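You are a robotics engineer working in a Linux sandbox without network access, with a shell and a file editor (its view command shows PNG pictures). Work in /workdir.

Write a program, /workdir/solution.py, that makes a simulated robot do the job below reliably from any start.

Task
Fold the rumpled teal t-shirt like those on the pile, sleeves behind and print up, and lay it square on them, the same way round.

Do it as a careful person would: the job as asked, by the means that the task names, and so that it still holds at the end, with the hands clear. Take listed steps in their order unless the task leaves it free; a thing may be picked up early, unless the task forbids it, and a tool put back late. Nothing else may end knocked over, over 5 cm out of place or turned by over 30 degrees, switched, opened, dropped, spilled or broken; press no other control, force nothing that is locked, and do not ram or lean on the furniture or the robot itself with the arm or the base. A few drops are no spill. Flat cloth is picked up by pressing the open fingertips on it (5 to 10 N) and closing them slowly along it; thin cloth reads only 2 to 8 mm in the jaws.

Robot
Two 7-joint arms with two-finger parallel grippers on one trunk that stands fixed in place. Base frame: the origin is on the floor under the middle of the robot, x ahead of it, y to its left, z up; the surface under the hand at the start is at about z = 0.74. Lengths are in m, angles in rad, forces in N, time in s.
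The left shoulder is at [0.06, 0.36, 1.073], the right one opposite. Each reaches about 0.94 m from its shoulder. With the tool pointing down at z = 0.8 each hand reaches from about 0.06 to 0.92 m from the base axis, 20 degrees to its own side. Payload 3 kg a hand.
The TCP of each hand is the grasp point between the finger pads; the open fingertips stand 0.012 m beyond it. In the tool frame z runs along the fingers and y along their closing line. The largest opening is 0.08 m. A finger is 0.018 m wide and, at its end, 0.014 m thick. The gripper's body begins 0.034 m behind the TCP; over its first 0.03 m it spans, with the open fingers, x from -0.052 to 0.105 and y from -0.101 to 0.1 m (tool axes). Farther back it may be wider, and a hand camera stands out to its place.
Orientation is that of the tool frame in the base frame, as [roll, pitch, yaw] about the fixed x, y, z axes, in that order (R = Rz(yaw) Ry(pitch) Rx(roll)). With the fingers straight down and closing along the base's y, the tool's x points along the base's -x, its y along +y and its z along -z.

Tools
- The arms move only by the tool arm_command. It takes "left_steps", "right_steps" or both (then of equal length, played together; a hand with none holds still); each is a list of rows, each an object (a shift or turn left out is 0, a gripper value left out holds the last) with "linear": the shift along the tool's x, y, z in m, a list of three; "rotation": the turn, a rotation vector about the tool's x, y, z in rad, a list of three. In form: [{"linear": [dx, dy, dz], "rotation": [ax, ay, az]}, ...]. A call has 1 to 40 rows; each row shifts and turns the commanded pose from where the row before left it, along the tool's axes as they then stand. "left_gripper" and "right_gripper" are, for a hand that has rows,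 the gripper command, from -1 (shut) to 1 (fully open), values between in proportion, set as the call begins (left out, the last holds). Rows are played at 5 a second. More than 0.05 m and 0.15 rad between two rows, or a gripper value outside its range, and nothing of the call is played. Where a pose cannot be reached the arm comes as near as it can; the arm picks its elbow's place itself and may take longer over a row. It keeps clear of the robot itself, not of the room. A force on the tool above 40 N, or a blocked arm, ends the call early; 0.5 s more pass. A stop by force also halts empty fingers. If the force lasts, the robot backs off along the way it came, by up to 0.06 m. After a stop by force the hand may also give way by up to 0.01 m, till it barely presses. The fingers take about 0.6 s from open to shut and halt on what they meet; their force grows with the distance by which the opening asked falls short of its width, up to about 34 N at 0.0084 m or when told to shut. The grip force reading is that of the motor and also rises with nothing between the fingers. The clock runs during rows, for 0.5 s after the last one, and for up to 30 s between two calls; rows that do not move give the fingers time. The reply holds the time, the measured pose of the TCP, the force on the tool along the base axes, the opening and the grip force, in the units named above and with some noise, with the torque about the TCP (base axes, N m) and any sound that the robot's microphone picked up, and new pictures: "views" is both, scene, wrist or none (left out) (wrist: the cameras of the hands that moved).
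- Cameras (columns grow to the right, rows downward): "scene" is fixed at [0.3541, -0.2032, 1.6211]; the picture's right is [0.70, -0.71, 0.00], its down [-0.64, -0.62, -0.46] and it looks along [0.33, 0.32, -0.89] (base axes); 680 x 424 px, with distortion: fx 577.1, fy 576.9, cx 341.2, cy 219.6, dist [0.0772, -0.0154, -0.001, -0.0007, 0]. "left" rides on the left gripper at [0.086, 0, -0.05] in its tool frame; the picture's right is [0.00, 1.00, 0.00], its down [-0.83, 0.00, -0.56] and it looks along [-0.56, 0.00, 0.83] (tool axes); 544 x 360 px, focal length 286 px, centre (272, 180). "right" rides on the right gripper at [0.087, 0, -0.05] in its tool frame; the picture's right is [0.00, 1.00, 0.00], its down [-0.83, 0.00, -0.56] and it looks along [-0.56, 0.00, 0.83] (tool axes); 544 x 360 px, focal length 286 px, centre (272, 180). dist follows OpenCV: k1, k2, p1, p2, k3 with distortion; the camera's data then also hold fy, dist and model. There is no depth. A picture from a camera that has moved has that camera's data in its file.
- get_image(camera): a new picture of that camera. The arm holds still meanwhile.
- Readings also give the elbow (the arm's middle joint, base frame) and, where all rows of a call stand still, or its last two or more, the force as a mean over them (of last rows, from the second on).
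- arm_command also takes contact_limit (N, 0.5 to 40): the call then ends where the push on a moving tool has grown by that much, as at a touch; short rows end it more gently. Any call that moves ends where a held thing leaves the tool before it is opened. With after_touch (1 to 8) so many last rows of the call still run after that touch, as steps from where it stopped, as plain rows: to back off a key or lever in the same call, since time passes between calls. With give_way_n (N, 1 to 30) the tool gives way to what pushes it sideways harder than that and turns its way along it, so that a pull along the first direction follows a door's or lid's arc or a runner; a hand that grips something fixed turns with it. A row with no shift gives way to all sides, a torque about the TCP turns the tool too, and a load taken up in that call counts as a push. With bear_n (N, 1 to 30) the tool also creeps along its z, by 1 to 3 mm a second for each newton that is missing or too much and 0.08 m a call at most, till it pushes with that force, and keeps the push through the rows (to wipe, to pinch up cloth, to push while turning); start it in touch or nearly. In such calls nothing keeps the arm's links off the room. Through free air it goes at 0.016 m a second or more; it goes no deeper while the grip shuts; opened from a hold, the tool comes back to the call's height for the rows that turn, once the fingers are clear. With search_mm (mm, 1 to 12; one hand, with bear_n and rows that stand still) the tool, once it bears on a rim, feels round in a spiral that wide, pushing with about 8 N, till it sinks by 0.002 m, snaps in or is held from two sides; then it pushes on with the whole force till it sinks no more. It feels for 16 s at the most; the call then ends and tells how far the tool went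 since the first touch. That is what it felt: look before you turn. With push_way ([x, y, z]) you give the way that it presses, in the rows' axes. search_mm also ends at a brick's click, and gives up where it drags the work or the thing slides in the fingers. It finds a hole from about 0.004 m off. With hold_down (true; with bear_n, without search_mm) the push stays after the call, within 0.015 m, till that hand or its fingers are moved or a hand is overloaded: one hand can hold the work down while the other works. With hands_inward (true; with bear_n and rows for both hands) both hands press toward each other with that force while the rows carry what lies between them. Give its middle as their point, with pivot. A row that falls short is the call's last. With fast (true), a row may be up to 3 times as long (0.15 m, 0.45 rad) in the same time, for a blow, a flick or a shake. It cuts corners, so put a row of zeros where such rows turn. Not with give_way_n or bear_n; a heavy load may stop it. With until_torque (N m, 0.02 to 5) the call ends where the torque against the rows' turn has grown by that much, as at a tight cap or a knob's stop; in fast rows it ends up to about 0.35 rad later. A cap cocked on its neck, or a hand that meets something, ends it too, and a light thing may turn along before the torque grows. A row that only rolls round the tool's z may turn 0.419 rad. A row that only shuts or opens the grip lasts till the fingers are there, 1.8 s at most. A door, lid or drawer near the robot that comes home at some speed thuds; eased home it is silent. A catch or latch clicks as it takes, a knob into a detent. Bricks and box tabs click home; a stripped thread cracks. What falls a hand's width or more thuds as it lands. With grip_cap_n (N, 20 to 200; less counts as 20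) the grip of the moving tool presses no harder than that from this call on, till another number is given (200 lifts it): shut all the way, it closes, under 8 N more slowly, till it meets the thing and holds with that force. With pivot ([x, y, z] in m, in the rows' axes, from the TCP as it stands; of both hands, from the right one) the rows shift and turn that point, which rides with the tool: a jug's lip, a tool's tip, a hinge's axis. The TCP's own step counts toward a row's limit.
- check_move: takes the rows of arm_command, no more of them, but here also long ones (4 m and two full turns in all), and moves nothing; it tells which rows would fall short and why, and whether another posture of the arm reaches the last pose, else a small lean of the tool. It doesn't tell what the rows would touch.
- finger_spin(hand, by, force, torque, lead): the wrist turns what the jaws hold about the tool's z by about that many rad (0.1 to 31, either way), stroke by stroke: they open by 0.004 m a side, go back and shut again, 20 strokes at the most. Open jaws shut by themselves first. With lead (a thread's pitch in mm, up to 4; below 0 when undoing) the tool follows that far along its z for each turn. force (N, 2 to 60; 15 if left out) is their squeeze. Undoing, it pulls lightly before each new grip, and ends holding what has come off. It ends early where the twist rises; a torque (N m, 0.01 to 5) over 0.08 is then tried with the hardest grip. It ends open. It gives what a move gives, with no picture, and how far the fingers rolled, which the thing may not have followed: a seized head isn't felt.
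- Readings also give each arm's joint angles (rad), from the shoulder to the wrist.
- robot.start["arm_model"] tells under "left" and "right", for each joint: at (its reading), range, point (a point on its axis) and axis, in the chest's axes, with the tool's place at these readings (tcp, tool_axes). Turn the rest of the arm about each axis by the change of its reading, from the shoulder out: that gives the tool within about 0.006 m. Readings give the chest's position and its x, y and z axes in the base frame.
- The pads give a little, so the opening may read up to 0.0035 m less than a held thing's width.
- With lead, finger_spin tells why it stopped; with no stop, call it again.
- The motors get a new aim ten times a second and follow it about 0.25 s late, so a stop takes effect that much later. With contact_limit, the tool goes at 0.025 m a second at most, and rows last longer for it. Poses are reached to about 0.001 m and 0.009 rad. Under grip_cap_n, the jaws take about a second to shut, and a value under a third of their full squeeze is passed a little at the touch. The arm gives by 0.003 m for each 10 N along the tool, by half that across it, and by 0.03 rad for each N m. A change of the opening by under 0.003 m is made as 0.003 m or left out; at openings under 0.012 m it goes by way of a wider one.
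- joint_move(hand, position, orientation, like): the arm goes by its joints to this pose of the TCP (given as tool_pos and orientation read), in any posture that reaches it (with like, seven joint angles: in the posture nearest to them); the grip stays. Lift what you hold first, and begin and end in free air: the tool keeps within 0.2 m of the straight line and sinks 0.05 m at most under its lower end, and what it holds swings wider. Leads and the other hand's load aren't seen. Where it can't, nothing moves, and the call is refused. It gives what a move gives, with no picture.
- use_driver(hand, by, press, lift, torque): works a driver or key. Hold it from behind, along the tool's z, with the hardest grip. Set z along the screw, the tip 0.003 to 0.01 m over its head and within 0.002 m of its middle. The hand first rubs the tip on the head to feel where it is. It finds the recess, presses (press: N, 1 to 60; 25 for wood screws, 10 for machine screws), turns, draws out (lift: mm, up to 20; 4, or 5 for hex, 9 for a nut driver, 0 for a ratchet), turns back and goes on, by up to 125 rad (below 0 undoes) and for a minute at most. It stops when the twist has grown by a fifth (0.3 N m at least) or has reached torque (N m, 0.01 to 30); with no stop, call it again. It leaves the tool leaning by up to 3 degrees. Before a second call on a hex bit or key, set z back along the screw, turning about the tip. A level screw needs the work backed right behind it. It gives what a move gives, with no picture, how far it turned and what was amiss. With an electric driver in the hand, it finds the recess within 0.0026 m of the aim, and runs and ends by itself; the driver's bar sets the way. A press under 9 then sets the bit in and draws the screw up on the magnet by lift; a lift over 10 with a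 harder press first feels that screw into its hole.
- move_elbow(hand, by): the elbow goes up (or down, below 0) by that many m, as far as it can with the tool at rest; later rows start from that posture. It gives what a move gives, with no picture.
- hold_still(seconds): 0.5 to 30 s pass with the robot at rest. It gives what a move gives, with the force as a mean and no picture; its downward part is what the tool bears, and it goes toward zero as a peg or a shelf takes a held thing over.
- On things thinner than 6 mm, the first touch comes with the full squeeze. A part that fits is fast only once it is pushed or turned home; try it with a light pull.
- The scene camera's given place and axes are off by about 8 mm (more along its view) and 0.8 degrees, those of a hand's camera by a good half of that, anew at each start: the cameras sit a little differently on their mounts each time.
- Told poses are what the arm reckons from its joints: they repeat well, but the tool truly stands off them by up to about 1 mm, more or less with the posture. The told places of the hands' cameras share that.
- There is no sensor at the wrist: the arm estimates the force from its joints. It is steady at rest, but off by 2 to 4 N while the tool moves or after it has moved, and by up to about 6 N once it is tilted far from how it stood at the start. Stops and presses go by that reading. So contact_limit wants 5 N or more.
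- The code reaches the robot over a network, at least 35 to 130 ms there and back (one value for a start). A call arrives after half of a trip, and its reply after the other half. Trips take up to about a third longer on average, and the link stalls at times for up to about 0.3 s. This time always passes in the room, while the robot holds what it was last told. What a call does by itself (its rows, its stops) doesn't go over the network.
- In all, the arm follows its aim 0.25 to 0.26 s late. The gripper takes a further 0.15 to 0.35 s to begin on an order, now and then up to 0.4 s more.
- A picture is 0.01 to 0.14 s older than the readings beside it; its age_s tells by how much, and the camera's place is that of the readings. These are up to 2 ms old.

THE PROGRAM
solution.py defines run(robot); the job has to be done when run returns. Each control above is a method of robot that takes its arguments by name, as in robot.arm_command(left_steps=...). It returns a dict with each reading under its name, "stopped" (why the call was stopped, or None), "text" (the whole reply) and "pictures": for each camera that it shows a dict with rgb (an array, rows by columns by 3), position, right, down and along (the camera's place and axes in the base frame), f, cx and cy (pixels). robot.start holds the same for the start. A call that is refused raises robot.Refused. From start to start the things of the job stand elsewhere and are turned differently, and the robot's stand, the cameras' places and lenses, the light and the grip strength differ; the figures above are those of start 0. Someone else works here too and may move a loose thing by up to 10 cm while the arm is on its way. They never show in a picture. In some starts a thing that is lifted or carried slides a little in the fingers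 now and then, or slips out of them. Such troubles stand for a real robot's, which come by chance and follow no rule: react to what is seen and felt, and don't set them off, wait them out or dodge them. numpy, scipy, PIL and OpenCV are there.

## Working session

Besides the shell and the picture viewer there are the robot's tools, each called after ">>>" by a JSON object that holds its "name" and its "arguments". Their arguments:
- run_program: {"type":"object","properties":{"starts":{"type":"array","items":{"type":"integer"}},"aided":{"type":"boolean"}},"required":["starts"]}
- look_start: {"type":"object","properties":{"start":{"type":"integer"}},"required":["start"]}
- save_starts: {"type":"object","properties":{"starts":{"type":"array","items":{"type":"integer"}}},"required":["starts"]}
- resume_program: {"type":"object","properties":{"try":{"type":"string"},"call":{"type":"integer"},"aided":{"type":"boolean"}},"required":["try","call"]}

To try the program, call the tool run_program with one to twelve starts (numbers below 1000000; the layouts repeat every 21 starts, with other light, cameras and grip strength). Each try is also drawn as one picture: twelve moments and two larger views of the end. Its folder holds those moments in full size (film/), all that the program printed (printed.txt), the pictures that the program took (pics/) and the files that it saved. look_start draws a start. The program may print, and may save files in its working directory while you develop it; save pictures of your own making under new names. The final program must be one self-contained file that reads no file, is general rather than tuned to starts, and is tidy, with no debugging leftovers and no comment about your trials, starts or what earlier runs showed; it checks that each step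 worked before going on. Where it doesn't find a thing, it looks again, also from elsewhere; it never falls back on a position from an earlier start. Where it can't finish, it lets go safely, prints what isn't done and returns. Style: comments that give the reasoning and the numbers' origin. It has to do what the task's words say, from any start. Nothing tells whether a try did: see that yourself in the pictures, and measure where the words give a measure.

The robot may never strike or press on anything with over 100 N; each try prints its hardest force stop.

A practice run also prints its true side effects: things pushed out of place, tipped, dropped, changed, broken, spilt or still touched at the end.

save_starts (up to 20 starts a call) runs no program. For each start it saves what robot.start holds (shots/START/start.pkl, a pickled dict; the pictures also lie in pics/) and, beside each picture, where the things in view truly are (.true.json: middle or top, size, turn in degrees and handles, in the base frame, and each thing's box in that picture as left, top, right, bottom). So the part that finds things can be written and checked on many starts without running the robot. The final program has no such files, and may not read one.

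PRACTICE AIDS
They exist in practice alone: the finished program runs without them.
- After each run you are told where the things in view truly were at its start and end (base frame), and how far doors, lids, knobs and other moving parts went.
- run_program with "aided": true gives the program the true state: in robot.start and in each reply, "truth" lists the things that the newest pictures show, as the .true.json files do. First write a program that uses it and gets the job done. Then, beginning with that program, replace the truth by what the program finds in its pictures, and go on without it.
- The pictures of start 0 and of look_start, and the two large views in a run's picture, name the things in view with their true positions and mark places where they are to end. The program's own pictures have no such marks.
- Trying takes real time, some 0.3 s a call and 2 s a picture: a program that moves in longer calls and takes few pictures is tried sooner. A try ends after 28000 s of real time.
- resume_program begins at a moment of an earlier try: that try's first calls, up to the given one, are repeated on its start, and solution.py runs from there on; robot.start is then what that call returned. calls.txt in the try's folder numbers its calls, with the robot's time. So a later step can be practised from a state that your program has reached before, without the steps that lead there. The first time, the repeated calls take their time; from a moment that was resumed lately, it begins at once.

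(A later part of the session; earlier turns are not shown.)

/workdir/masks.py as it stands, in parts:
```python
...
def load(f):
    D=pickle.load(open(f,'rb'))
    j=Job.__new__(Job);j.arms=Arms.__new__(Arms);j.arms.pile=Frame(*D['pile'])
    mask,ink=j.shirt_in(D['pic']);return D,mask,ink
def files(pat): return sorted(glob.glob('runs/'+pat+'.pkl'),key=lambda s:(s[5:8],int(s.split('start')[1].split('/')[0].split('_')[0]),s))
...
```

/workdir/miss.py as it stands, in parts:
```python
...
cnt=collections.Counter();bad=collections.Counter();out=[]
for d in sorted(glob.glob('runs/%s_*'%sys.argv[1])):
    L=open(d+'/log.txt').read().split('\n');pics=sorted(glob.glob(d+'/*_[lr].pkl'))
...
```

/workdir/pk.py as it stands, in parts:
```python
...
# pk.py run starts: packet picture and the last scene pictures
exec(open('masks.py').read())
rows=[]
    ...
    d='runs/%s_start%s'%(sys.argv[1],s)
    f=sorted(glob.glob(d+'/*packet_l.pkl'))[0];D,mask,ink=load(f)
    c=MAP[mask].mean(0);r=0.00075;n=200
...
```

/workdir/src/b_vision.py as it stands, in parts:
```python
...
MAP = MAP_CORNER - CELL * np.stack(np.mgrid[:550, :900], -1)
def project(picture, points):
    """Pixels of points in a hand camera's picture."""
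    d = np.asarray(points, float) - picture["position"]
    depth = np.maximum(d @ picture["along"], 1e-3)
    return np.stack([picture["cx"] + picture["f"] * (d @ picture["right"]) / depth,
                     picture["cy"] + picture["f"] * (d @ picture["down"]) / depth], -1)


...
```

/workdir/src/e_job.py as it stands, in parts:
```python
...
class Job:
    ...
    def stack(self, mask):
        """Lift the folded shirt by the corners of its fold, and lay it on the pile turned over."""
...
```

View /workdir/m.png

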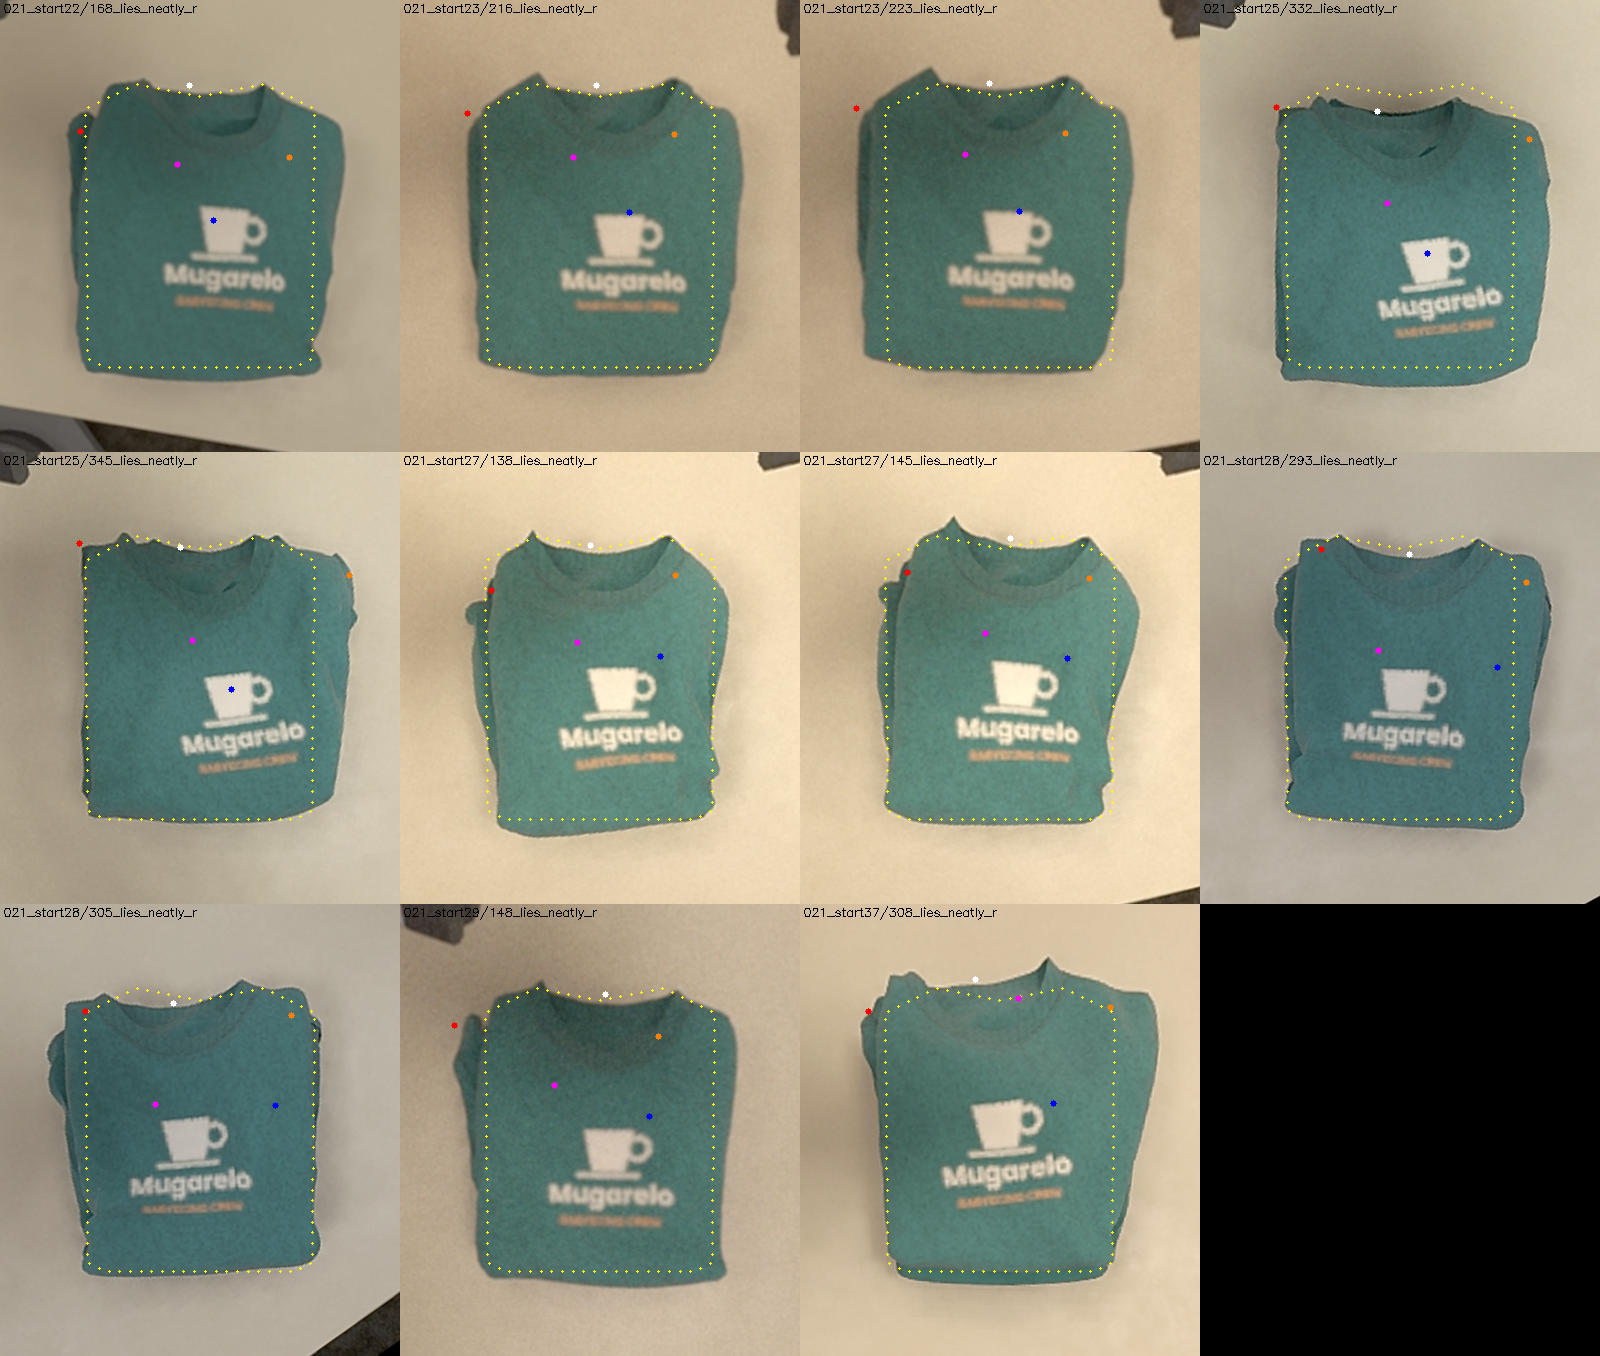

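```bash
cd /workdir; python3 - <<'E'
from masks import *
for f in files('02[12]_*/*lies_neatly_r'):
    D=pickle.load(open(f,'rb'))
    print(f[5:-18],np.round(D['pile'][0],3),round(np.degrees(D['pile'][1]),1))
    for t in D['truth'] or []:
        if 'shirt' in t['name']: print('     ',{k:v for k,v in t.items() if k not in('box','own_corners','neck')})
E
```

```text
021_start22/168 [ 0.558 -0.35 ] 9.4
      {'name': 'teal t-shirt', 'centre': [0.548, -0.349, 0.798], 'corners': [[0.436, -0.284, 0.799], [0.465, -0.452, 0.794], [0.649, -0.442, 0.786], [0.621, -0.242, 0.797]], 'top_z': 0.824, 'lies_open': 0.29}
      {'name': 'folded teal t-shirt', 'centre': [0.554, -0.347, 0.771], 'size': [0.189, 0.229, 0.021], 'yaw': -80.0, 'tilt': 0, 'foot_top_z': [0.761, 0.782]}
      {'name': 'folded teal t-shirt', 'centre': [0.566, -0.335, 0.75], 'size': [0.189, 0.229, 0.021], 'yaw': -82.0, 'tilt': 0, 'foot_top_z': [0.738, 0.762]}
021_start23/216 [ 0.663 -0.199] -5.8
      {'name': 'teal t-shirt', 'centre': [0.654, -0.197, 0.795], 'corners': [[0.546, -0.267, 0.792], [0.738, -0.306, 0.791], [0.757, -0.108, 0.776], [0.572, -0.1, 0.802]], 'top_z': 0.818, 'lies_open': 0.29}
      {'name': 'folded teal t-shirt', 'centre': [0.663, -0.198, 0.771], 'size': [0.189, 0.229, 0.021], 'yaw': -96.0, 'tilt': 0, 'foot_top_z': [0.761, 0.782]}
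      {'name': 'folded teal t-shirt', 'centre': [0.672, -0.207, 0.75], 'size': [0.189, 0.229, 0.021], 'yaw': -96.0, 'tilt': 0, 'foot_top_z': [0.738, 0.762]}
021_start23/223 [ 0.639 -0.366] -9.9
      {'name': 'teal t-shirt', 'centre': [0.633, -0.356, 0.795], 'corners': [[0.519, -0.416, 0.792], [0.707, -0.472, 0.79], [0.744, -0.275, 0.779], [0.56, -0.251, 0.802]], 'top_z': 0.818, 'lies_open': 0.3}
      {'name': 'folded teal t-shirt', 'centre': [0.642, -0.356, 0.771], 'size': [0.189, 0.229, 0.021], 'yaw': -101.0, 'tilt': 0, 'foot_top_z': [0.761, 0.782]}
      {'name': 'folded teal t-shirt', 'centre': [0.65, -0.366, 0.75], 'size': [0.189, 0.229, 0.021], 'yaw': -101.0, 'tilt': 0, 'foot_top_z': [0.738, 0.762]}
021_start25/332 [ 0.591 -0.241] 13.8
      {'name': 'teal t-shirt', 'centre': [0.574, -0.25, 0.794], 'corners': [[0.46, -0.185, 0.798], [0.516, -0.356, 0.801], [0.691, -0.323, 0.774], [0.655, -0.13, 0.791]], 'top_z': 0.818, 'lies_open': 0.29}
      {'name': 'folded teal t-shirt', 'centre': [0.589, -0.241, 0.771], 'size': [0.189, 0.229, 0.021], 'yaw': -76.0, 'tilt': 0, 'foot_top_z': [0.761, 0.782]}
      {'name': 'folded teal t-shirt', 'centre': [0.599, -0.229, 0.75], 'size': [0.189, 0.229, 0.021], 'yaw': -79.0, 'tilt': 0, 'foot_top_z': [0.738, 0.762]}
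021_start25/345 [0.523 0.025] 12.3
      {'name': 'teal t-shirt', 'centre': [0.519, 0.016, 0.794], 'corners': [[0.406, 0.085, 0.796], [0.458, -0.087, 0.802], [0.643, -0.056, 0.785], [0.603, 0.135, 0.789]], 'top_z': 0.817, 'lies_open': 0.29}
      {'name': 'folded teal t-shirt', 'centre': [0.535, 0.009, 0.771], 'size': [0.189, 0.229, 0.021], 'yaw': -76.0, 'tilt': 0, 'foot_top_z': [0.761, 0.782]}
      {'name': 'folded teal t-shirt', 'centre': [0.545, 0.018, 0.75], 'size': [0.189, 0.229, 0.021], 'yaw': -79.0, 'tilt': 0, 'foot_top_z': [0.738, 0.762]}
021_start27/138 [ 0.52  -0.345] -14.7
      {'name': 'teal t-shirt', 'centre': [0.507, -0.341, 0.797], 'corners': [[0.406, -0.404, 0.787], [0.58, -0.442, 0.785], [0.63, -0.295, 0.792], [0.433, -0.246, 0.802]], 'top_z': 0.824, 'lies_open': 0.26}
      {'name': 'folded teal t-shirt', 'centre': [0.516, -0.344, 0.771], 'size': [0.189, 0.229, 0.021], 'yaw': -104.0, 'tilt': 0, 'foot_top_z': [0.761, 0.782]}
      {'name': 'folded teal t-shirt', 'centre': [0.525, -0.353, 0.75], 'size': [0.189, 0.229, 0.021], 'yaw': -105.0, 'tilt': 0, 'foot_top_z': [0.738, 0.762]}
021_start27/145 [ 0.492 -0.416] -13.3
      {'name': 'teal t-shirt', 'centre': [0.484, -0.416, 0.797], 'corners': [[0.377, -0.47, 0.787], [0.547, -0.522, 0.785], [0.61, -0.381, 0.791], [0.419, -0.314, 0.802]], 'top_z': 0.823, 'lies_open': 0.26}
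      {'name': 'folded teal t-shirt', 'centre': [0.492, -0.419, 0.771], 'size': [0.189, 0.229, 0.021], 'yaw': -109.0, 'tilt': 0, 'foot_top_z': [0.761, 0.782]}
      {'name': 'folded teal t-shirt', 'centre': [0.5, -0.424, 0.75], 'size': [0.189, 0.229, 0.021], 'yaw': -110.0, 'tilt': 0, 'foot_top_z': [0.738, 0.762]}
021_start28/293 [ 0.662 -0.174] -28.9
      {'name': 'teal t-shirt', 'centre': [0.647, -0.18, 0.795], 'corners': [[0.524, -0.197, 0.794], [0.687, -0.306, 0.795], [0.783, -0.159, 0.802], [0.617, -0.055, 0.795]], 'top_z': 0.818, 'lies_open': 0.28}
      {'name': 'folded teal t-shirt', 'centre': [0.661, -0.174, 0.771], 'size': [0.189, 0.229, 0.021], 'yaw': -120.0, 'tilt': 0, 'foot_top_z': [0.761, 0.782]}
      {'name': 'folded teal t-shirt', 'centre': [0.668, -0.177, 0.75], 'size': [0.189, 0.229, 0.021], 'yaw': -120.0, 'tilt': 0, 'foot_top_z': [0.738, 0.762]}
021_start28/305 [ 0.591 -0.3  ] -35.5
      {'name': 'teal t-shirt', 'centre': [0.586, -0.295, 0.795], 'corners': [[0.463, -0.314, 0.794], [0.629, -0.421, 0.798], [0.721, -0.273, 0.802], [0.554, -0.17, 0.795]], 'top_z': 0.818, 'lies_open': 0.28}
      {'name': 'folded teal t-shirt', 'centre': [0.599, -0.288, 0.771], 'size': [0.189, 0.229, 0.021], 'yaw': -119.0, 'tilt': 0, 'foot_top_z': [0.761, 0.782]}
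      {'name': 'folded teal t-shirt', 'centre': [0.606, -0.292, 0.75], 'size': [0.189, 0.229, 0.021], 'yaw': -121.0, 'tilt': 0, 'foot_top_z': [0.738, 0.762]}
021_start29/148 [ 0.594 -0.253] 18.9
      {'name': 'teal t-shirt', 'centre': [0.581, -0.257, 0.795], 'corners': [[0.464, -0.209, 0.797], [0.521, -0.374, 0.803], [0.707, -0.316, 0.798], [0.642, -0.124, 0.781]], 'top_z': 0.814, 'lies_open': 0.3}
      {'name': 'folded teal t-shirt', 'centre': [0.596, -0.251, 0.771], 'size': [0.189, 0.229, 0.021], 'yaw': -71.0, 'tilt': 0, 'foot_top_z': [0.761, 0.782]}
      {'name': 'folded teal t-shirt', 'centre': [0.605, -0.242, 0.75], 'size': [0.189, 0.229, 0.021], 'yaw': -73.0, 'tilt': 0, 'foot_top_z': [0.738, 0.762]}
021_start37/308 [ 0.706 -0.153] 1.4
      {'name': 'teal t-shirt', 'centre': [0.706, -0.161, 0.794], 'corners': [[0.603, -0.077, 0.801], [0.606, -0.237, 0.796], [0.808, -0.266, 0.778], [0.786, -0.044, 0.784]], 'top_z': 0.815, 'lies_open': 0.3}
      {'name': 'folded teal t-shirt', 'centre': [0.699, -0.15, 0.771], 'size': [0.189, 0.229, 0.021], 'yaw': -88.0, 'tilt': 0, 'foot_top_z': [0.761, 0.782]}
      {'name': 'folded teal t-shirt', 'centre': [0.711, -0.152, 0.75], 'size': [0.189, 0.229, 0.021], 'yaw': -89.0, 'tilt': 0, 'foot_top_z': [0.738, 0.762]}
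022_start21/205 [ 0.668 -0.204] -3.5
      {'name': 'teal t-shirt', 'centre': [0.656, -0.208, 0.794], 'corners': [[0.57, -0.117, 0.806], [0.555, -0.278, 0.795], [0.754, -0.294, 0.789], [0.789, -0.135, 0.777]], 'top_z': 0.817, 'lies_open': 0.28}
      {'name': 'folded teal t-shirt', 'centre': [0.661, -0.203, 0.771], 'size': [0.189, 0.229, 0.021], 'yaw': -93.0, 'tilt': 0, 'foot_top_z': [0.761, 0.782]}
      {'name': 'folded teal t-shirt', 'centre': [0.671, -0.21, 0.75], 'size': [0.189, 0.229, 0.021], 'yaw': -95.0, 'tilt': 0, 'foot_top_z': [0.738, 0.762]}
022_start21/222 [ 0.671 -0.324] -9.3
      {'name': 'teal t-shirt', 'centre': [0.667, -0.327, 0.794], 'corners': [[0.559, -0.386, 0.795], [0.757, -0.422, 0.789], [0.806, -0.268, 0.777], [0.591, -0.228, 0.806]], 'top_z': 0.817, 'lies_open': 0.28}
      {'name': 'folded teal t-shirt', 'centre': [0.668, -0.32, 0.771], 'size': [0.189, 0.229, 0.021], 'yaw': -99.0, 'tilt': 0, 'foot_top_z': [0.761, 0.782]}
      {'name': 'folded teal t-shirt', 'centre': [0.674, -0.331, 0.75], 'size': [0.189, 0.229, 0.021], 'yaw': -101.0, 'tilt': 0, 'foot_top_z': [0.738, 0.762]}
022_start24/159 [ 0.525 -0.234] -2.3
      {'name': 'teal t-shirt', 'centre': [0.511, -0.234, 0.796], 'corners': [[0.42, -0.315, 0.8], [0.617, -0.323, 0.786], [0.64, -0.173, 0.791], [0.42, -0.153, 0.796]], 'top_z': 0.819, 'lies_open': 0.27}
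      {'name': 'folded teal t-shirt', 'centre': [0.522, -0.234, 0.771], 'size': [0.189, 0.229, 0.021], 'yaw': -93.0, 'tilt': 0, 'foot_top_z': [0.761, 0.782]}
      {'name': 'folded teal t-shirt', 'centre': [0.533, -0.24, 0.75], 'size': [0.189, 0.229, 0.021], 'yaw': -96.0, 'tilt': 0, 'foot_top_z': [0.738, 0.762]}
022_start24/166 [ 0.517 -0.261] -2.2
      {'name': 'teal t-shirt', 'centre': [0.508, -0.259, 0.796], 'corners': [[0.415, -0.339, 0.8], [0.611, -0.352, 0.786], [0.639, -0.202, 0.791], [0.419, -0.176, 0.796]], 'top_z': 0.819, 'lies_open': 0.27}
      {'name': 'folded teal t-shirt', 'centre': [0.519, -0.259, 0.771], 'size': [0.189, 0.229, 0.021], 'yaw': -95.0, 'tilt': 0, 'foot_top_z': [0.761, 0.782]}
      {'name': 'folded teal t-shirt', 'centre': [0.53, -0.267, 0.75], 'size': [0.189, 0.229, 0.021], 'yaw': -98.0, 'tilt': 0, 'foot_top_z': [0.738, 0.762]}
022_start26/146 [ 0.678 -0.184] -4.0
      {'name': 'teal t-shirt', 'centre': [0.676, -0.2, 0.797], 'corners': [[0.562, -0.251, 0.798], [0.752, -0.305, 0.77], [0.791, -0.106, 0.783], [0.609, -0.097, 0.797]], 'top_z': 0.821, 'lies_open': 0.28}
      {'name': 'folded teal t-shirt', 'centre': [0.673, -0.184, 0.771], 'size': [0.189, 0.229, 0.021], 'yaw': -96.0, 'tilt': 0, 'foot_top_z': [0.761, 0.782]}
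      {'name': 'folded teal t-shirt', 'centre': [0.683, -0.194, 0.75], 'size': [0.189, 0.229, 0.021], 'yaw': -97.0, 'tilt': 0, 'foot_top_z': [0.738, 0.762]}
022_start26/153 [ 0.665 -0.283] -7.5
      {'name': 'teal t-shirt', 'centre': [0.659, -0.302, 0.797], 'corners': [[0.542, -0.345, 0.798], [0.728, -0.411, 0.766], [0.781, -0.217, 0.782], [0.6, -0.195, 0.797]], 'top_z': 0.82, 'lies_open': 0.28}
      {'name': 'folded teal t-shirt', 'centre': [0.659, -0.283, 0.771], 'size': [0.189, 0.229, 0.021], 'yaw': -99.0, 'tilt': 0, 'foot_top_z': [0.761, 0.782]}
      {'name': 'folded teal t-shirt', 'centre': [0.668, -0.293, 0.75], 'size': [0.189, 0.229, 0.021], 'yaw': -100.0, 'tilt': 0, 'foot_top_z': [0.738, 0.762]}
022_start30/130 [ 0.663 -0.254] 8.3
      {'name': 'teal t-shirt', 'centre': [0.653, -0.264, 0.798], 'corners': [[0.546, -0.202, 0.795], [0.57, -0.349, 0.796], [0.765, -0.343, 0.779], [0.756, -0.172, 0.804]], 'top_z': 0.821, 'lies_open': 0.27}
      {'name': 'folded teal t-shirt', 'centre': [0.665, -0.252, 0.771], 'size': [0.189, 0.229, 0.021], 'yaw': -82.0, 'tilt': 0, 'foot_top_z': [0.761, 0.782]}
      {'name': 'folded teal t-shirt', 'centre': [0.676, -0.249, 0.75], 'size': [0.189, 0.229, 0.021], 'yaw': -83.0, 'tilt': 0, 'foot_top_z': [0.738, 0.762]}
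022_start30/137 [ 0.67  -0.321] 5.4
      {'name': 'teal t-shirt', 'centre': [0.656, -0.338, 0.798], 'corners': [[0.553, -0.267, 0.795], [0.567, -0.417, 0.797], [0.767, -0.418, 0.783], [0.766, -0.253, 0.803]], 'top_z': 0.82, 'lies_open': 0.27}
      {'name': 'folded teal t-shirt', 'centre': [0.669, -0.324, 0.771], 'size': [0.189, 0.229, 0.021], 'yaw': -86.0, 'tilt': 0, 'foot_top_z': [0.761, 0.782]}
      {'name': 'folded teal t-shirt', 'centre': [0.681, -0.324, 0.75], 'size': [0.189, 0.229, 0.021], 'yaw': -88.0, 'tilt': 0, 'foot_top_z': [0.738, 0.762]}
022_start32/187 [ 0.636 -0.195] -22.6
      {'name': 'teal t-shirt', 'centre': [0.635, -0.203, 0.795], 'corners': [[0.511, -0.233, 0.801], [0.669, -0.349, 0.782], [0.762, -0.156, 0.787], [0.577, -0.087, 0.803]], 'top_z': 0.821, 'lies_open': 0.3}
      {'name': 'folded teal t-shirt', 'centre': [0.636, -0.196, 0.771], 'size': [0.189, 0.229, 0.021], 'yaw': -113.0, 'tilt': 0, 'foot_top_z': [0.761, 0.782]}
      {'name': 'folded teal t-shirt', 'centre': [0.643, -0.2, 0.75], 'size': [0.189, 0.229, 0.021], 'yaw': -113.0, 'tilt': 0, 'foot_top_z': [0.738, 0.762]}
022_start33/158 [ 0.549 -0.333] 1.4
      {'name': 'teal t-shirt', 'centre': [0.535, -0.338, 0.796], 'corners': [[0.445, -0.254, 0.803], [0.443, -0.427, 0.791], [0.641, -0.42, 0.8], [0.64, -0.245, 0.799]], 'top_z': 0.818, 'lies_open': 0.26}
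      {'name': 'folded teal t-shirt', 'centre': [0.548, -0.331, 0.771], 'size': [0.189, 0.229, 0.021], 'yaw': -90.0, 'tilt': 0, 'foot_top_z': [0.761, 0.782]}
      {'name': 'folded teal t-shirt', 'centre': [0.558, -0.328, 0.75], 'size': [0.189, 0.229, 0.021], 'yaw': -92.0, 'tilt': 0, 'foot_top_z': [0.738, 0.762]}
022_start37/176 [ 0.705 -0.17 ] 1.9
      {'name': 'teal t-shirt', 'centre': [0.694, -0.168, 0.795], 'corners': [[0.593, -0.09, 0.797], [0.604, -0.262, 0.797], [0.816, -0.238, 0.796], [0.797, -0.072, 0.796]], 'top_z': 0.816, 'lies_open': 0.28}
      {'name': 'folded teal t-shirt', 'centre': [0.702, -0.169, 0.771], 'size': [0.189, 0.229, 0.021], 'yaw': -88.0, 'tilt': 0, 'foot_top_z': [0.761, 0.782]}
      {'name': 'folded teal t-shirt', 'centre': [0.715, -0.17, 0.75], 'size': [0.189, 0.229, 0.021], 'yaw': -89.0, 'tilt': 0, 'foot_top_z': [0.738, 0.762]}
022_start37/193 [ 0.697 -0.405] 0.5
      {'name': 'teal t-shirt', 'centre': [0.687, -0.408, 0.795], 'corners': [[0.593, -0.32, 0.798], [0.588, -0.492, 0.797], [0.801, -0.489, 0.796], [0.799, -0.321, 0.796]], 'top_z': 0.816, 'lies_open': 0.28}
      {'name': 'folded teal t-shirt', 'centre': [0.695, -0.403, 0.771], 'size': [0.189, 0.229, 0.021], 'yaw': -93.0, 'tilt': 0, 'foot_top_z': [0.761, 0.782]}
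      {'name': 'folded teal t-shirt', 'centre': [0.706, -0.408, 0.75], 'size': [0.189, 0.229, 0.021], 'yaw': -94.0, 'tilt': 0, 'foot_top_z': [0.738, 0.762]}
```

```bash
cd /workdir; cat > sp.py <<'E'
import sys,glob,cv2,json,numpy as np
exec(open('masks.py').read())
rows=[]
for d in sorted(glob.glob('runs/%s_*'%sys.argv[1])):
  for f in sorted(glob.glob(d+'/*strip_l.pkl')):
    g=[x for x in sorted(glob.glob(d+'/*packet_l.pkl')) if x>f][:1];row=[]
    for h,m in zip([f]+g,(250,140)):
        D,mask,ink=load(h);c=MAP[mask].mean(0);r=0.001;n=125
        X,Y=np.meshgrid(c[0]-r*np.arange(-n,n),c[1]-r*np.arange(-m,m),indexing='ij')
        uv=project(D['pic'],np.stack([X,Y,np.full_like(X,0.748)],-1)).astype('f4')
        im=cv2.remap(D['pic']['rgb'],uv[...,0],uv[...,1],cv2.INTER_CUBIC)[...,::-1].astype('f4')
        im=np.ascontiguousarray(np.clip((im/np.median(im[90:160,m-50:m+50,1]))**1.5*130,0,255).astype('u1'))
        px=lambda q:(int(m+(c[1]-q[1])/r),int(n+(c[0]-q[0])/r))
        for q in D['marks']: cv2.drawMarker(im,px(q),(0,255,255),cv2.MARKER_CROSS,9)
        for t in D.get('truth') or []:
            if t['name']=='teal t-shirt':
                for i,q in enumerate(t['own_corners']+[t['neck']]): cv2.circle(im,px(q),2,[(0,0,255),(0,128,255),(255,0,255),(255,0,0),(255,255,255)][i],-1)
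        cv2.putText(im,h[5:-4],(3,14),0,0.4,(0,0,0),1);row.append(im)
    rows.append(np.hstack(row+[np.zeros((250,280,3),'u1')]*(2-len(row))))
rows+=[rows[0]*0]*(len(rows)%2)
cv2.imwrite('m.png',np.vstack([np.hstack(rows[i:i+2]) for i in range(0,len(rows),2)]))
E
python3 sp.py 022; cat src/x7.py src/x8.py | head -90; cat masks.py
```

```text
def long_rows(arms,hand,poses):
    p,R=arms.place(hand),arms.axes(hand);rows=[]
    for q in poses:
        Q=tool_axes(q);rows.append({'linear':(R.T@(q[:3]-p)).tolist(),'rotation':Rotation.from_matrix(R.T@Q).as_rotvec().tolist()});p,R=q[:3],Q
    return rows
def run(robot):
    job=begin(robot);arms=job.arms;st=int(os.getcwd().split('start')[-1]);rng=np.random.default_rng(st)
    try:
        x0=[0.40,0.45,0.49,0.53][st%4];y0=[-0.09,0.13,0.33][st//4%3]
        arms.move([{'left':np.array([x0+0.14,y0+0.14,0.92,-np.pi,0,0]),'right':np.array([x0-0.01*(y0>0.3),min(y0-0.14,0.15),0.92,0,0.15,0])}])
        out=[];t0=time.time()
        for i in range(300):
            d=rng.uniform(0.12,0.155);a=rng.uniform(-0.15,0.15);z=rng.choice([0.757,0.83]);r=np.array([x0+rng.uniform(-0.015,0.015),y0+rng.uniform(-0.03,0.03)]);l=r+d*way(a)
            hl,hr=a-np.pi+rng.choice([-0.2,0,0.2]),a+rng.choice([-0.2,0,0.2])
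            if y0<0.3: ll,lr=rng.uniform(-0.4,0.5)*way(hl),rng.uniform(-0.1,0.55)*way(hr)
            else: ll,lr=rng.uniform(-0.4,0.4,2),rng.uniform(-0.1,0.6,2)
            P={'left':np.r_[l,z,hl,ll],'right':np.r_[r,z,hr,lr]}
            rep=robot.check_move(**{h+'_steps':long_rows(arms,h,[P[h]+[0,0.12*SIDE[h],0.12,0,0,0],P[h]]) for h in HANDS})
            out.append((P,{k:v for k,v in rep.items() if k!='pictures'}))
            if time.time()-t0>200: break
        pickle.dump(out,open('checks.pkl','wb'));note('checks',len(out),time.time()-t0)
        arms.move([{h:parked(h) for h in HANDS}])
        T=[t for t in robot.start['truth'] if t['name']=='teal t-shirt'][0]
        def again(name,v,**k):
            arms.command(left_steps=[{'linear':[0.0002*s,0,0]} for s in (1,-1)],left_gripper=v,**k);note('  try',name,arms.reading['left_width'],arms.reading['left_finger_force'])
            return arms.reading['left_finger_force']>15
        for q in (T['neck'],T['own_corners'][3]):
            c=np.array(T['centre'][:2]);q=np.array(q[:2]);p=q+0.028*unit(c-q)
            try: arms.pinch({'left':(p,angle(q-c))},swing=0.8)
            except Miss: pass
            note('  first',arms.reading['left_width'],arms.reading['left_finger_force'])
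            if arms.reading['left_finger_force']<15:
                again('same',-1) or again('near',-0.99) or again('same2',-1) or again('cap',-1,grip_cap_n=40) or again('cap200',-1,grip_cap_n=200) or again('7mm',-0.85) or again('shut',-1)
            arms.release(['left'])
    except Exception:
        note(traceback.format_exc())
# arms only: recorded masks, 7 cm above the table
import glob
def run(robot):
    global TABLE,PILE_TOP,LOW,find_folded
    job=begin(robot);arms=job.arms;st=int(os.getcwd().split('start')[-1])
    x,y,h,e={0:(.669,-.326,-8,.43),1:(.561,-.347,10,.39),2:(.662,-.359,-8,.43),3:(.531,-.257,-5,.33),5:(.678,-.285,-8,.48),6:(.516,-.425,-18,.29),7:(.634,-.34,-30,.39),9:(.677,-.333,5,.39),10:(.618,-.418,0,.39),13:(.466,-.256,28,.16),16:(.71,-.412,-2,.48),17:(.595,-.428,16,.33)}[st]
    def rec(f):
        D=pickle.load(open(glob.glob('/workdir/runs/017_start%s_*.pkl'%f)[0],'rb'));j=Job.__new__(Job);j.arms=Arms.__new__(Arms);j.arms.pile=Frame(*D['pile']);return j.shirt_in(D['pic']),D['centre']-[0.16,0]
    try:
        R=[{k:rec(f) for k,f in d.items()} for d in (dict(heap='6/026',shaken='6/052',turned='6/074',tucked='6/086',strip='6/095',packet='1/088'),dict(heap='0/030',shaken='3/056',turned='16/102',tucked='2/171',strip='2/180',packet='1/088'),dict(heap='2/030',shaken='0/227',tucked='16/114',strip='16/123',packet='1/088'))]
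        low={'right':rec('0/037'),'left':rec('0/063')}
        TABLE+=0.07;PILE_TOP+=0.07;LOW+=0.07
        job.home=arms.pile=Frame((x,y),np.radians(h));job.arms.edge=e;job.choose_bench()
        Arms.picture=lambda s,h:h;find_folded=lambda *a:[];Job.peek=lambda s:None;job.lies_neatly=lambda:True
        cmd=Arms.command
        def command(s,**k):
            s.reading=s.robot.arm_command(**k)
            for h in HANDS: s.reading[h+'_width']=0.003;s.reading[h+'_finger_force']=30
            return s.reading['stopped']
        Arms.command=command
        _mv=Arms.move
        def mv(s,stages,*a,**k):
            try: return _mv(s,stages,*a,**k)
            finally:
                for h in HANDS:
                    g=[x[h] for x in stages if h in x]
                    if g and np.linalg.norm(g[-1][:3]-s.place(h))>0.01: note('SHORT',h,g[-1],s.pose(h))
        Arms.move=mv
        arms.move([{h:parked(h) for h in HANDS}])
        for r in R[1:2]:
            def shirt_in(hand,z=0):
                m,b=low[hand] if 'pinch_lowest' in [f.name for f in traceback.extract_stack()] else r[job.stage]
                return [np.roll(k,np.round(-(job.bench-b)/CELL).astype(int),(0,1)) for k in m]
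            job.shirt_in=shirt_in;job.stage='heap'
            try:
                while job.stage!='done': job.stage=job.step();note('STAGE',job.stage)
                job.stage='strip';r=R[2];job.step();job.stage='packet';job.step()
            except Setback as e:
                note('SETBACK',job.stage,e);arms.holding.clear()
                try: job.put_down()
                except Setback as e: note('SETBACK2',e)
    except Exception:
        note(traceback.format_exc())
import sys,glob,os,pickle
os.chdir('/workdir')
for f in 'a_head b_vision c_arm d_arms e_job'.split(): exec(open('src/%s.py'%f).read())
def load(f):
    D=pickle.load(open(f,'rb'))
    j=Job.__new__(Job);j.arms=Arms.__new__(Arms);j.arms.pile=Frame(*D['pile'])
    mask,ink=j.shirt_in(D['pic']);return D,mask,ink
def files(pat): return sorted(glob.glob('runs/'+pat+'.pkl'),key=lambda s:(s[5:8],int(s.split('start')[1].split('/')[0].split('_')[0]),s))
def tile(D,mask,draw,txt,sc=0.8):
    c=MAP[mask];c=(c.min(0)+c.max(0))/2;r=CELL/sc;n=int(0.22/r);m=int(0.3/r)
    X,Y=np.meshgrid(c[0]-r*np.arange(-n,n),c[1]-r*np.arange(-m,m),indexing='ij')
    uv=project(D['pic'],np.stack([X,Y,np.full_like(X,0.744)],-1)).astype('f4')
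    im=cv2.remap(D['pic']['rgb'],uv[...,0],uv[...,1],cv2.INTER_LINEAR)[...,::-1]
    im=np.ascontiguousarray((255*(im/255.)**0.65).astype('u1'))
    px=lambda q:(int(m+(c[1]-q[1])/r),int(n+(c[0]-q[0])/r))
    for P,col,rad in draw:
        for q in P: cv2.circle(im,px(q),rad,col,-1)
    for i,t in enumerate(txt): cv2.putText(im,t,(3,12+12*i),0,0.38,(0,0,0),1)
    return im
def save(ims,per=8,name='m.png'):
    while len(ims)%per: ims.append(np.zeros_like(ims[0]))
    cv2.imwrite(name,np.vstack([np.hstack(ims[i:i+per]) for i in range(0,len(ims),per)]))
```

View /workdir/m.png

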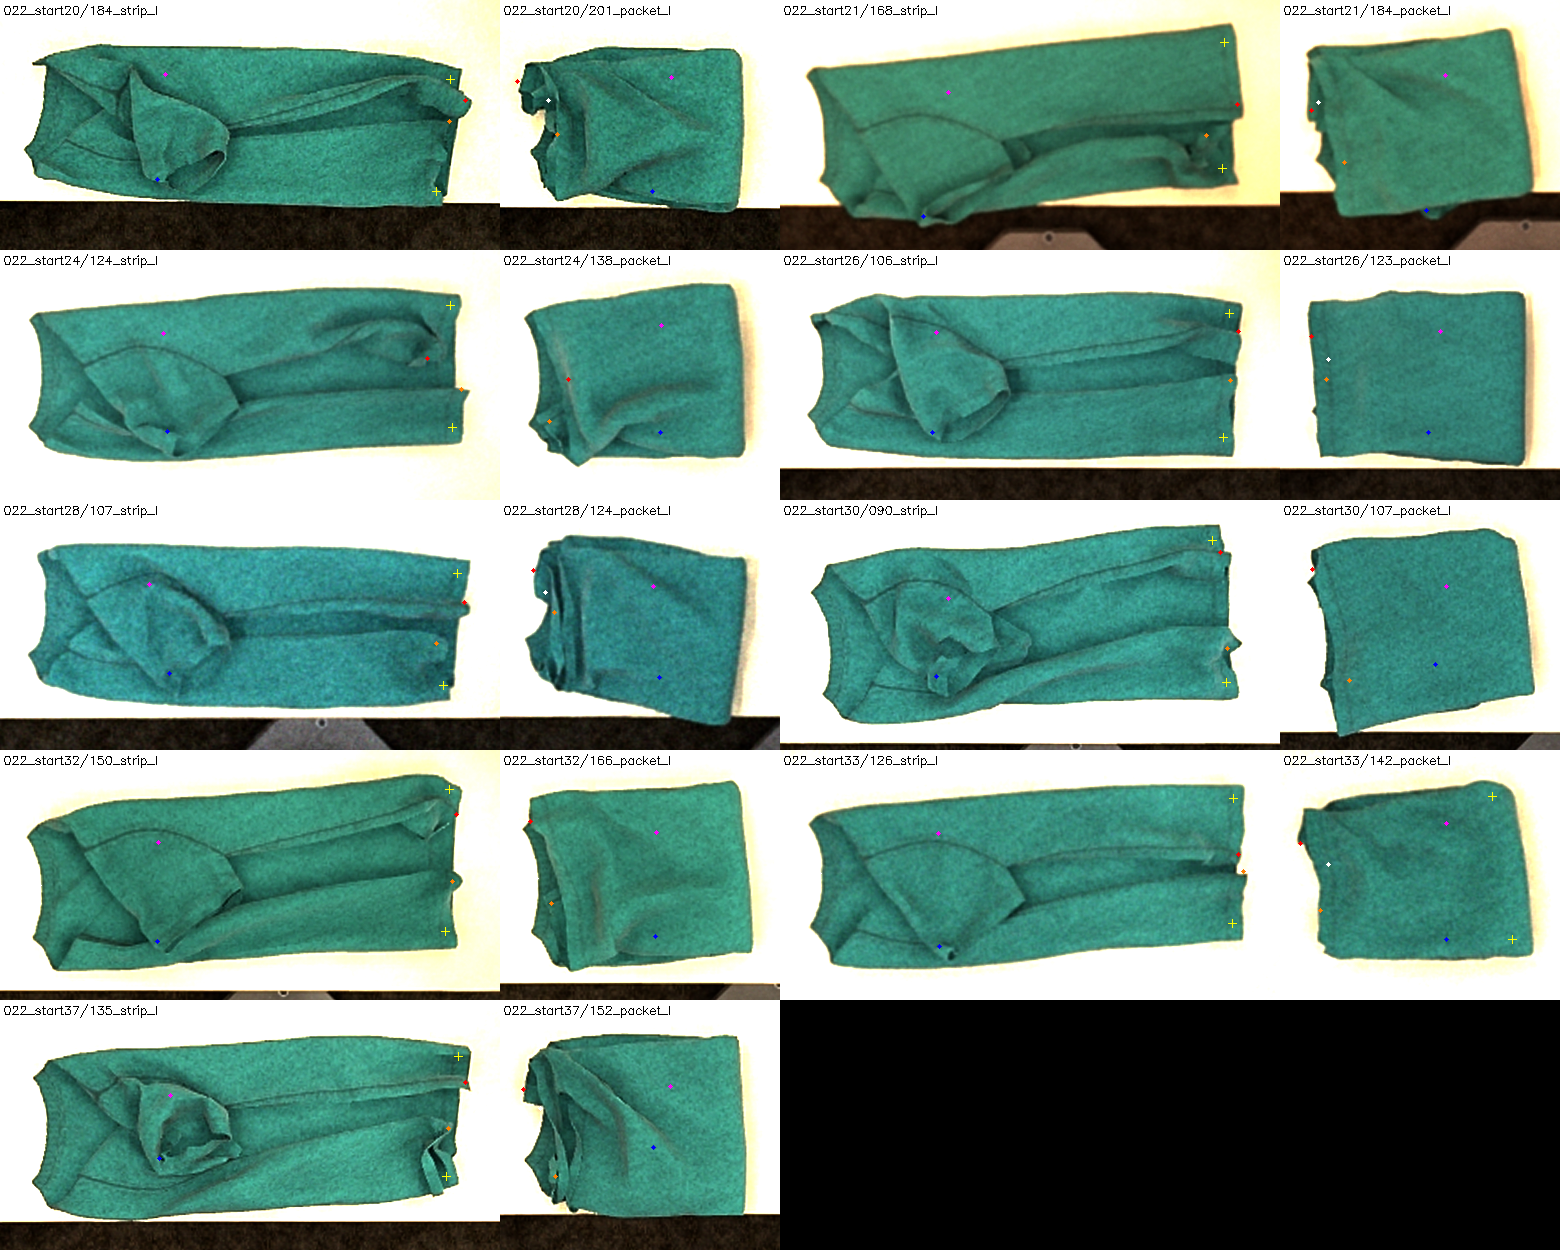

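```bash
cd /workdir; sed -n '/STAGE packet/,/STAGE heap/p' runs/022_start28/log.txt | cut -c1-250 | head -40; echo; sed -n '/^4[4-9] /,/^8[0-9] /p' runs/022_start25/log.txt | cut -c1-200; cat t6.py | head -30
```

```text
STAGE packet
120 t=268.3 step/look L [0.57  0.14  1.192] w79.7 g0 fz0 R [ 0.628 -0.44   1.075] w79.7 g0 fz1  r8
121 t=270.1 joint_move left [0.41 0.3  0.   1.33 0.   1.93 0.5 ] [0.29  0.295 0.068 1.326 0.141 1.941 0.389] [-0.    -0.001  0.   ] None
122 t=271.6 joint_move right [-0.14  0.3   0.    1.5   0.    1.71 -0.21] [-0.105  0.377 -0.014  1.497 -0.054  1.714 -0.112] [0.    0.001 0.   ] None
packet [0.219 0.172] 0.8534
125 t=276.5 slide_pile/push_pile L [0.419 0.559 1.059] w79.7 g0 fz-2 R [ 0.593 -0.461  0.758] w79.7 g0 fz-1  r6
126 t=284.7 slide_pile/push_pile R [ 0.604 -0.28   0.762] w79.7 g0 fz-3  r17
push right [1.056 0.    0.   ] [0.   0.16] False [0.4, -0.1, -2.9]
127 t=286.1 slide_pile/push_pile R [ 0.585 -0.316  0.882] w79.7 g0 fz-0  r2
128 t=288.7 find_pile/view_pile L [0.419 0.561 1.06 ] w79.7 g0 fz-1 R [ 0.627 -0.18   1.073] w79.7 g0 fz-1  r3
pile True [ 0.025 -0.013] -0.4832
130 t=294.3 stack/pinch_end L [0.532 0.319 0.894] w79.7 g0 fz-1 R [0.392 0.052 0.894] w79.7 g0 fz-2  r6
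131 t=297.8 joint_move left [-0.61  0.65  1.12  2.49 -0.56  0.57 -3.29] [-1.065  0.209  1.121  2.475 -0.34   0.604 -2.993] [0.    0.    0.001] None
132 t=299.6 joint_move right [ 1.24  0.12 -0.56  2.3   0.28  0.63  1.14] [ 1.293  0.236 -0.398  2.297  0.164  0.634  0.953] [-0.    -0.001  0.   ] None
133 t=302.1 pinch_end/pinch L [0.532 0.177 0.76 ] w39.8 g0 fz15 R [0.391 0.194 0.758] w39.6 g0 fz4  r24
134 t=304.1 pinch/set_jaws L [0.533 0.175 0.762] w12.9 g0 fz5 R [0.391 0.194 0.758] w13.1 g2 fz0 stopped in row 2 (left hand): the held thing left the tool; the commanded pose is now the measured one r53
135 t=309.8 pinch/set_jaws L [0.534 0.175 0.761] w6.9 g12 fz4 R [0.391 0.194 0.758] w6.6 g16 fz1  r150
136 t=311.6 pinch/set_jaws L [0.533 0.175 0.762] w9.9 g1 fz2  r46
137 t=313.0 pinch/set_jaws L [0.534 0.176 0.761] w6.1 g23 fz4  r37
   pose [-3.322 -0.192  0.04 ] [-0.182  0.402 -0.064]
138 t=316.7 stack/carry L [0.55  0.291 1.01 ] w6.0 g22 fz-1 R [0.405 0.313 1.006] w6.4 g16 fz-2 stopped in row 11 (left hand): the arm was blocked (arm near the other arm); the commanded pose is now the mea r85
SETBACK packet stopped in row 11 (left hand): the arm was blocked (arm near the other arm); the commanded pose is now the measured one
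139 t=318.5 release/set_jaws R [0.406 0.311 1.005] w60.5 g0 fz-2  r32
140 t=319.2 put_down/release R [0.407 0.311 1.045] w60.5 g0 fz-1  r10
141 t=324.2 let_go/put_down R [ 0.42 -0.56  1.06] w60.5 g0 fz-3  r61
142 t=330.9 put_down/carry L [0.569 0.205 0.84 ] w5.1 g36 fz-1  r116
143 t=332.5 release/set_jaws L [0.57  0.206 0.84 ] w59.5 g0 fz-1  r23
144 t=333.3 put_down/release L [0.57  0.207 0.879] w59.5 g0 fz-2  r10
145 t=334.2 put_down/set_jaws L [0.57  0.206 0.879] w59.5 g0 fz-0 R [ 0.42 -0.56  1.06] w60.5 g0 fz-1  r9
146 t=335.0 let_go/put_down L [0.57  0.206 0.9  ] w59.5 g0 fz-2 R [ 0.421 -0.56   1.071] w60.5 g0 fz-1  r1
147 t=336.2 put_down/part_hands L [0.57  0.327 0.951] w59.5 g0 fz-2 R [ 0.421 -0.68   1.12 ] w60.5 g0 fz1  r1
STAGE heap

45 t=95.9 pinch_corner/pinch_alone R [ 0.421 -0.559  1.06 ] w80.0 g0 fz0  r3
46 t=99.3 pinch_alone/pinch L [0.55  0.354 0.754] w54.8 g0 fz3  r15
47 t=101.8 pinch/set_jaws L [0.549 0.353 0.754] w12.0 g1 fz3  r36
48 t=107.6 pinch/set_jaws L [0.549 0.354 0.754] w6.0 g10 fz3  r76
49 t=109.1 pinch/set_jaws L [0.549 0.354 0.754] w8.4 g1 fz3  r19
50 t=110.5 pinch/set_jaws L [0.549 0.354 0.754] w5.2 g22 fz4  r19
   pose [-0.519 -0.001  0.002]
51 t=118.1 step_from_heap/pinch_lowest L [0.53  0.44  0.891] w5.2 g22 fz0 R [ 0.418 -0.562  1.06 ] w80.0 g0 fz1  r112
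52 t=122.3 step_from_heap/pinch_lowest R [0.551 0.01  1.033] w80.0 g0 fz-1  r57
54 t=126.5 pinch_lowest/pinch R [0.528 0.255 0.755] w45.0 g0 fz6  r64
55 t=128.9 pinch/set_jaws R [0.526 0.255 0.755] w11.8 g1 fz6  r41
56 t=130.8 pinch/set_jaws R [0.527 0.254 0.754] w4.2 g26 fz6  r24
   pose [1.255 0.001 0.002]
57 t=132.6 release/set_jaws L [0.529 0.44  0.891] w80.0 g0 fz-1  r22
58 t=133.6 step_from_heap/release L [0.529 0.441 0.941] w80.0 g0 fz0  r9
59 t=140.6 shake_out/pinch_lowest L [0.421 0.559 1.06 ] w80.0 g0 fz-0 R [ 0.53  -0.259  0.891] w4.2 g26 fz-0  r71
60 t=143.2 shake_out/pinch_lowest L [0.551 0.17  1.034] w80.0 g0 fz0  r25
62 t=147.3 pinch_lowest/pinch L [0.592 0.073 0.757] w45.0 g0 fz7  r37
63 t=149.2 pinch/set_jaws L [0.592 0.073 0.757] w11.2 g6 fz8  r18
64 t=151.1 pinch/set_jaws L [0.592 0.073 0.757] w6.8 g18 fz9  r19
   pose [-1.257  0.008 -0.003]
65 t=154.7 lay/carry L [0.823 0.321 1.129] w6.2 g16 fz-0 R [ 0.821 -0.042  1.131] w4.2 g26 fz-0  r35
66 t=158.4 lay/stretch L [0.824 0.378 1.129] w6.2 g16 fz-0 R [ 0.818 -0.099  1.13 ] w4.2 g26 fz-1 stopped in row 13 (right hand): the force on the tool changed by as much as was asked; the commanded p
span 0.3628 0.4771 6.4
   truth [[0.8, -0.12, 1.12], [0.82, 0.06, 0.95], [0.81, 0.38, 1.02], [0.81, 0.14, 0.96], [0.81, 0.36, 1.09]]
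68 t=162.9 lay/carry L [0.429 0.378 0.766] w6.2 g15 fz2 R [ 0.432 -0.098  0.764] w4.2 g26 fz1  r44
69 t=164.8 release/set_jaws L [0.428 0.379 0.764] w30.2 g0 fz0 R [ 0.432 -0.099  0.763] w30.2 g0 fz1  r20
70 t=165.8 shake_out/release L [0.429 0.379 0.834] w30.2 g0 fz-1 R [ 0.432 -0.099  0.833] w30.2 g0 fz0  r9
STAGE shaken
71 t=168.7 step/look L [0.568 0.14  1.192] w79.6 g0 fz-0 R [ 0.582 -0.343  1.073] w79.8 g0 fz-1  r23
72 t=170.4 joint_move left [0.41 0.3  0.   1.35 0.   1.92 0.48] [0.276 0.284 0.087 1.344 0.136 1.93  0.387] [ 0.  0. -0.] None
fit shaken 1 0.0099 False 0.0935
again False False None
STAGE heap
75 t=172.7 step/look L [0.569 0.14  1.193] w79.6 g0 fz0 R [ 0.582 -0.343  1.073] w79.8 g0 fz0  r13
78 t=175.6 pinch_corner/pinch_alone R [ 0.42  -0.56   1.061] w79.8 g0 fz0  r20
79 t=179.0 pinch_alone/pinch L [0.467 0.032 0.763] w54.0 g0 fz21  r59
80 t=182.1 pinch/set_jaws L [0.468 0.029 0.764] w15.0 g8 fz22  r73
import pickle,numpy as np,glob,sys
np.set_printoptions(precision=3,suppress=True,linewidth=220)
def load(d):
    out=[];f=open(f'runs/{d}/arms.pkl','rb')
    while True:
        try: out.append(pickle.load(f))
        except EOFError: return out
if __name__=='__main__':
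    d=sys.argv[1];a,b=int(sys.argv[2]),int(sys.argv[3])
    for n,who,L in load(d):
        if a<=n<=b:
            print(n,'/'.join(who)[:22].ljust(22),*[x for h in('left','right') for x in (h[0],np.array(L[h+'_tool_pos']).round(2),'E',np.array(L[h+'_elbow']).round(2),np.array(L[h+'_joint angles'] if h+'_joint angles' in L else L[h+'_joint_angles']).round(2))])
```

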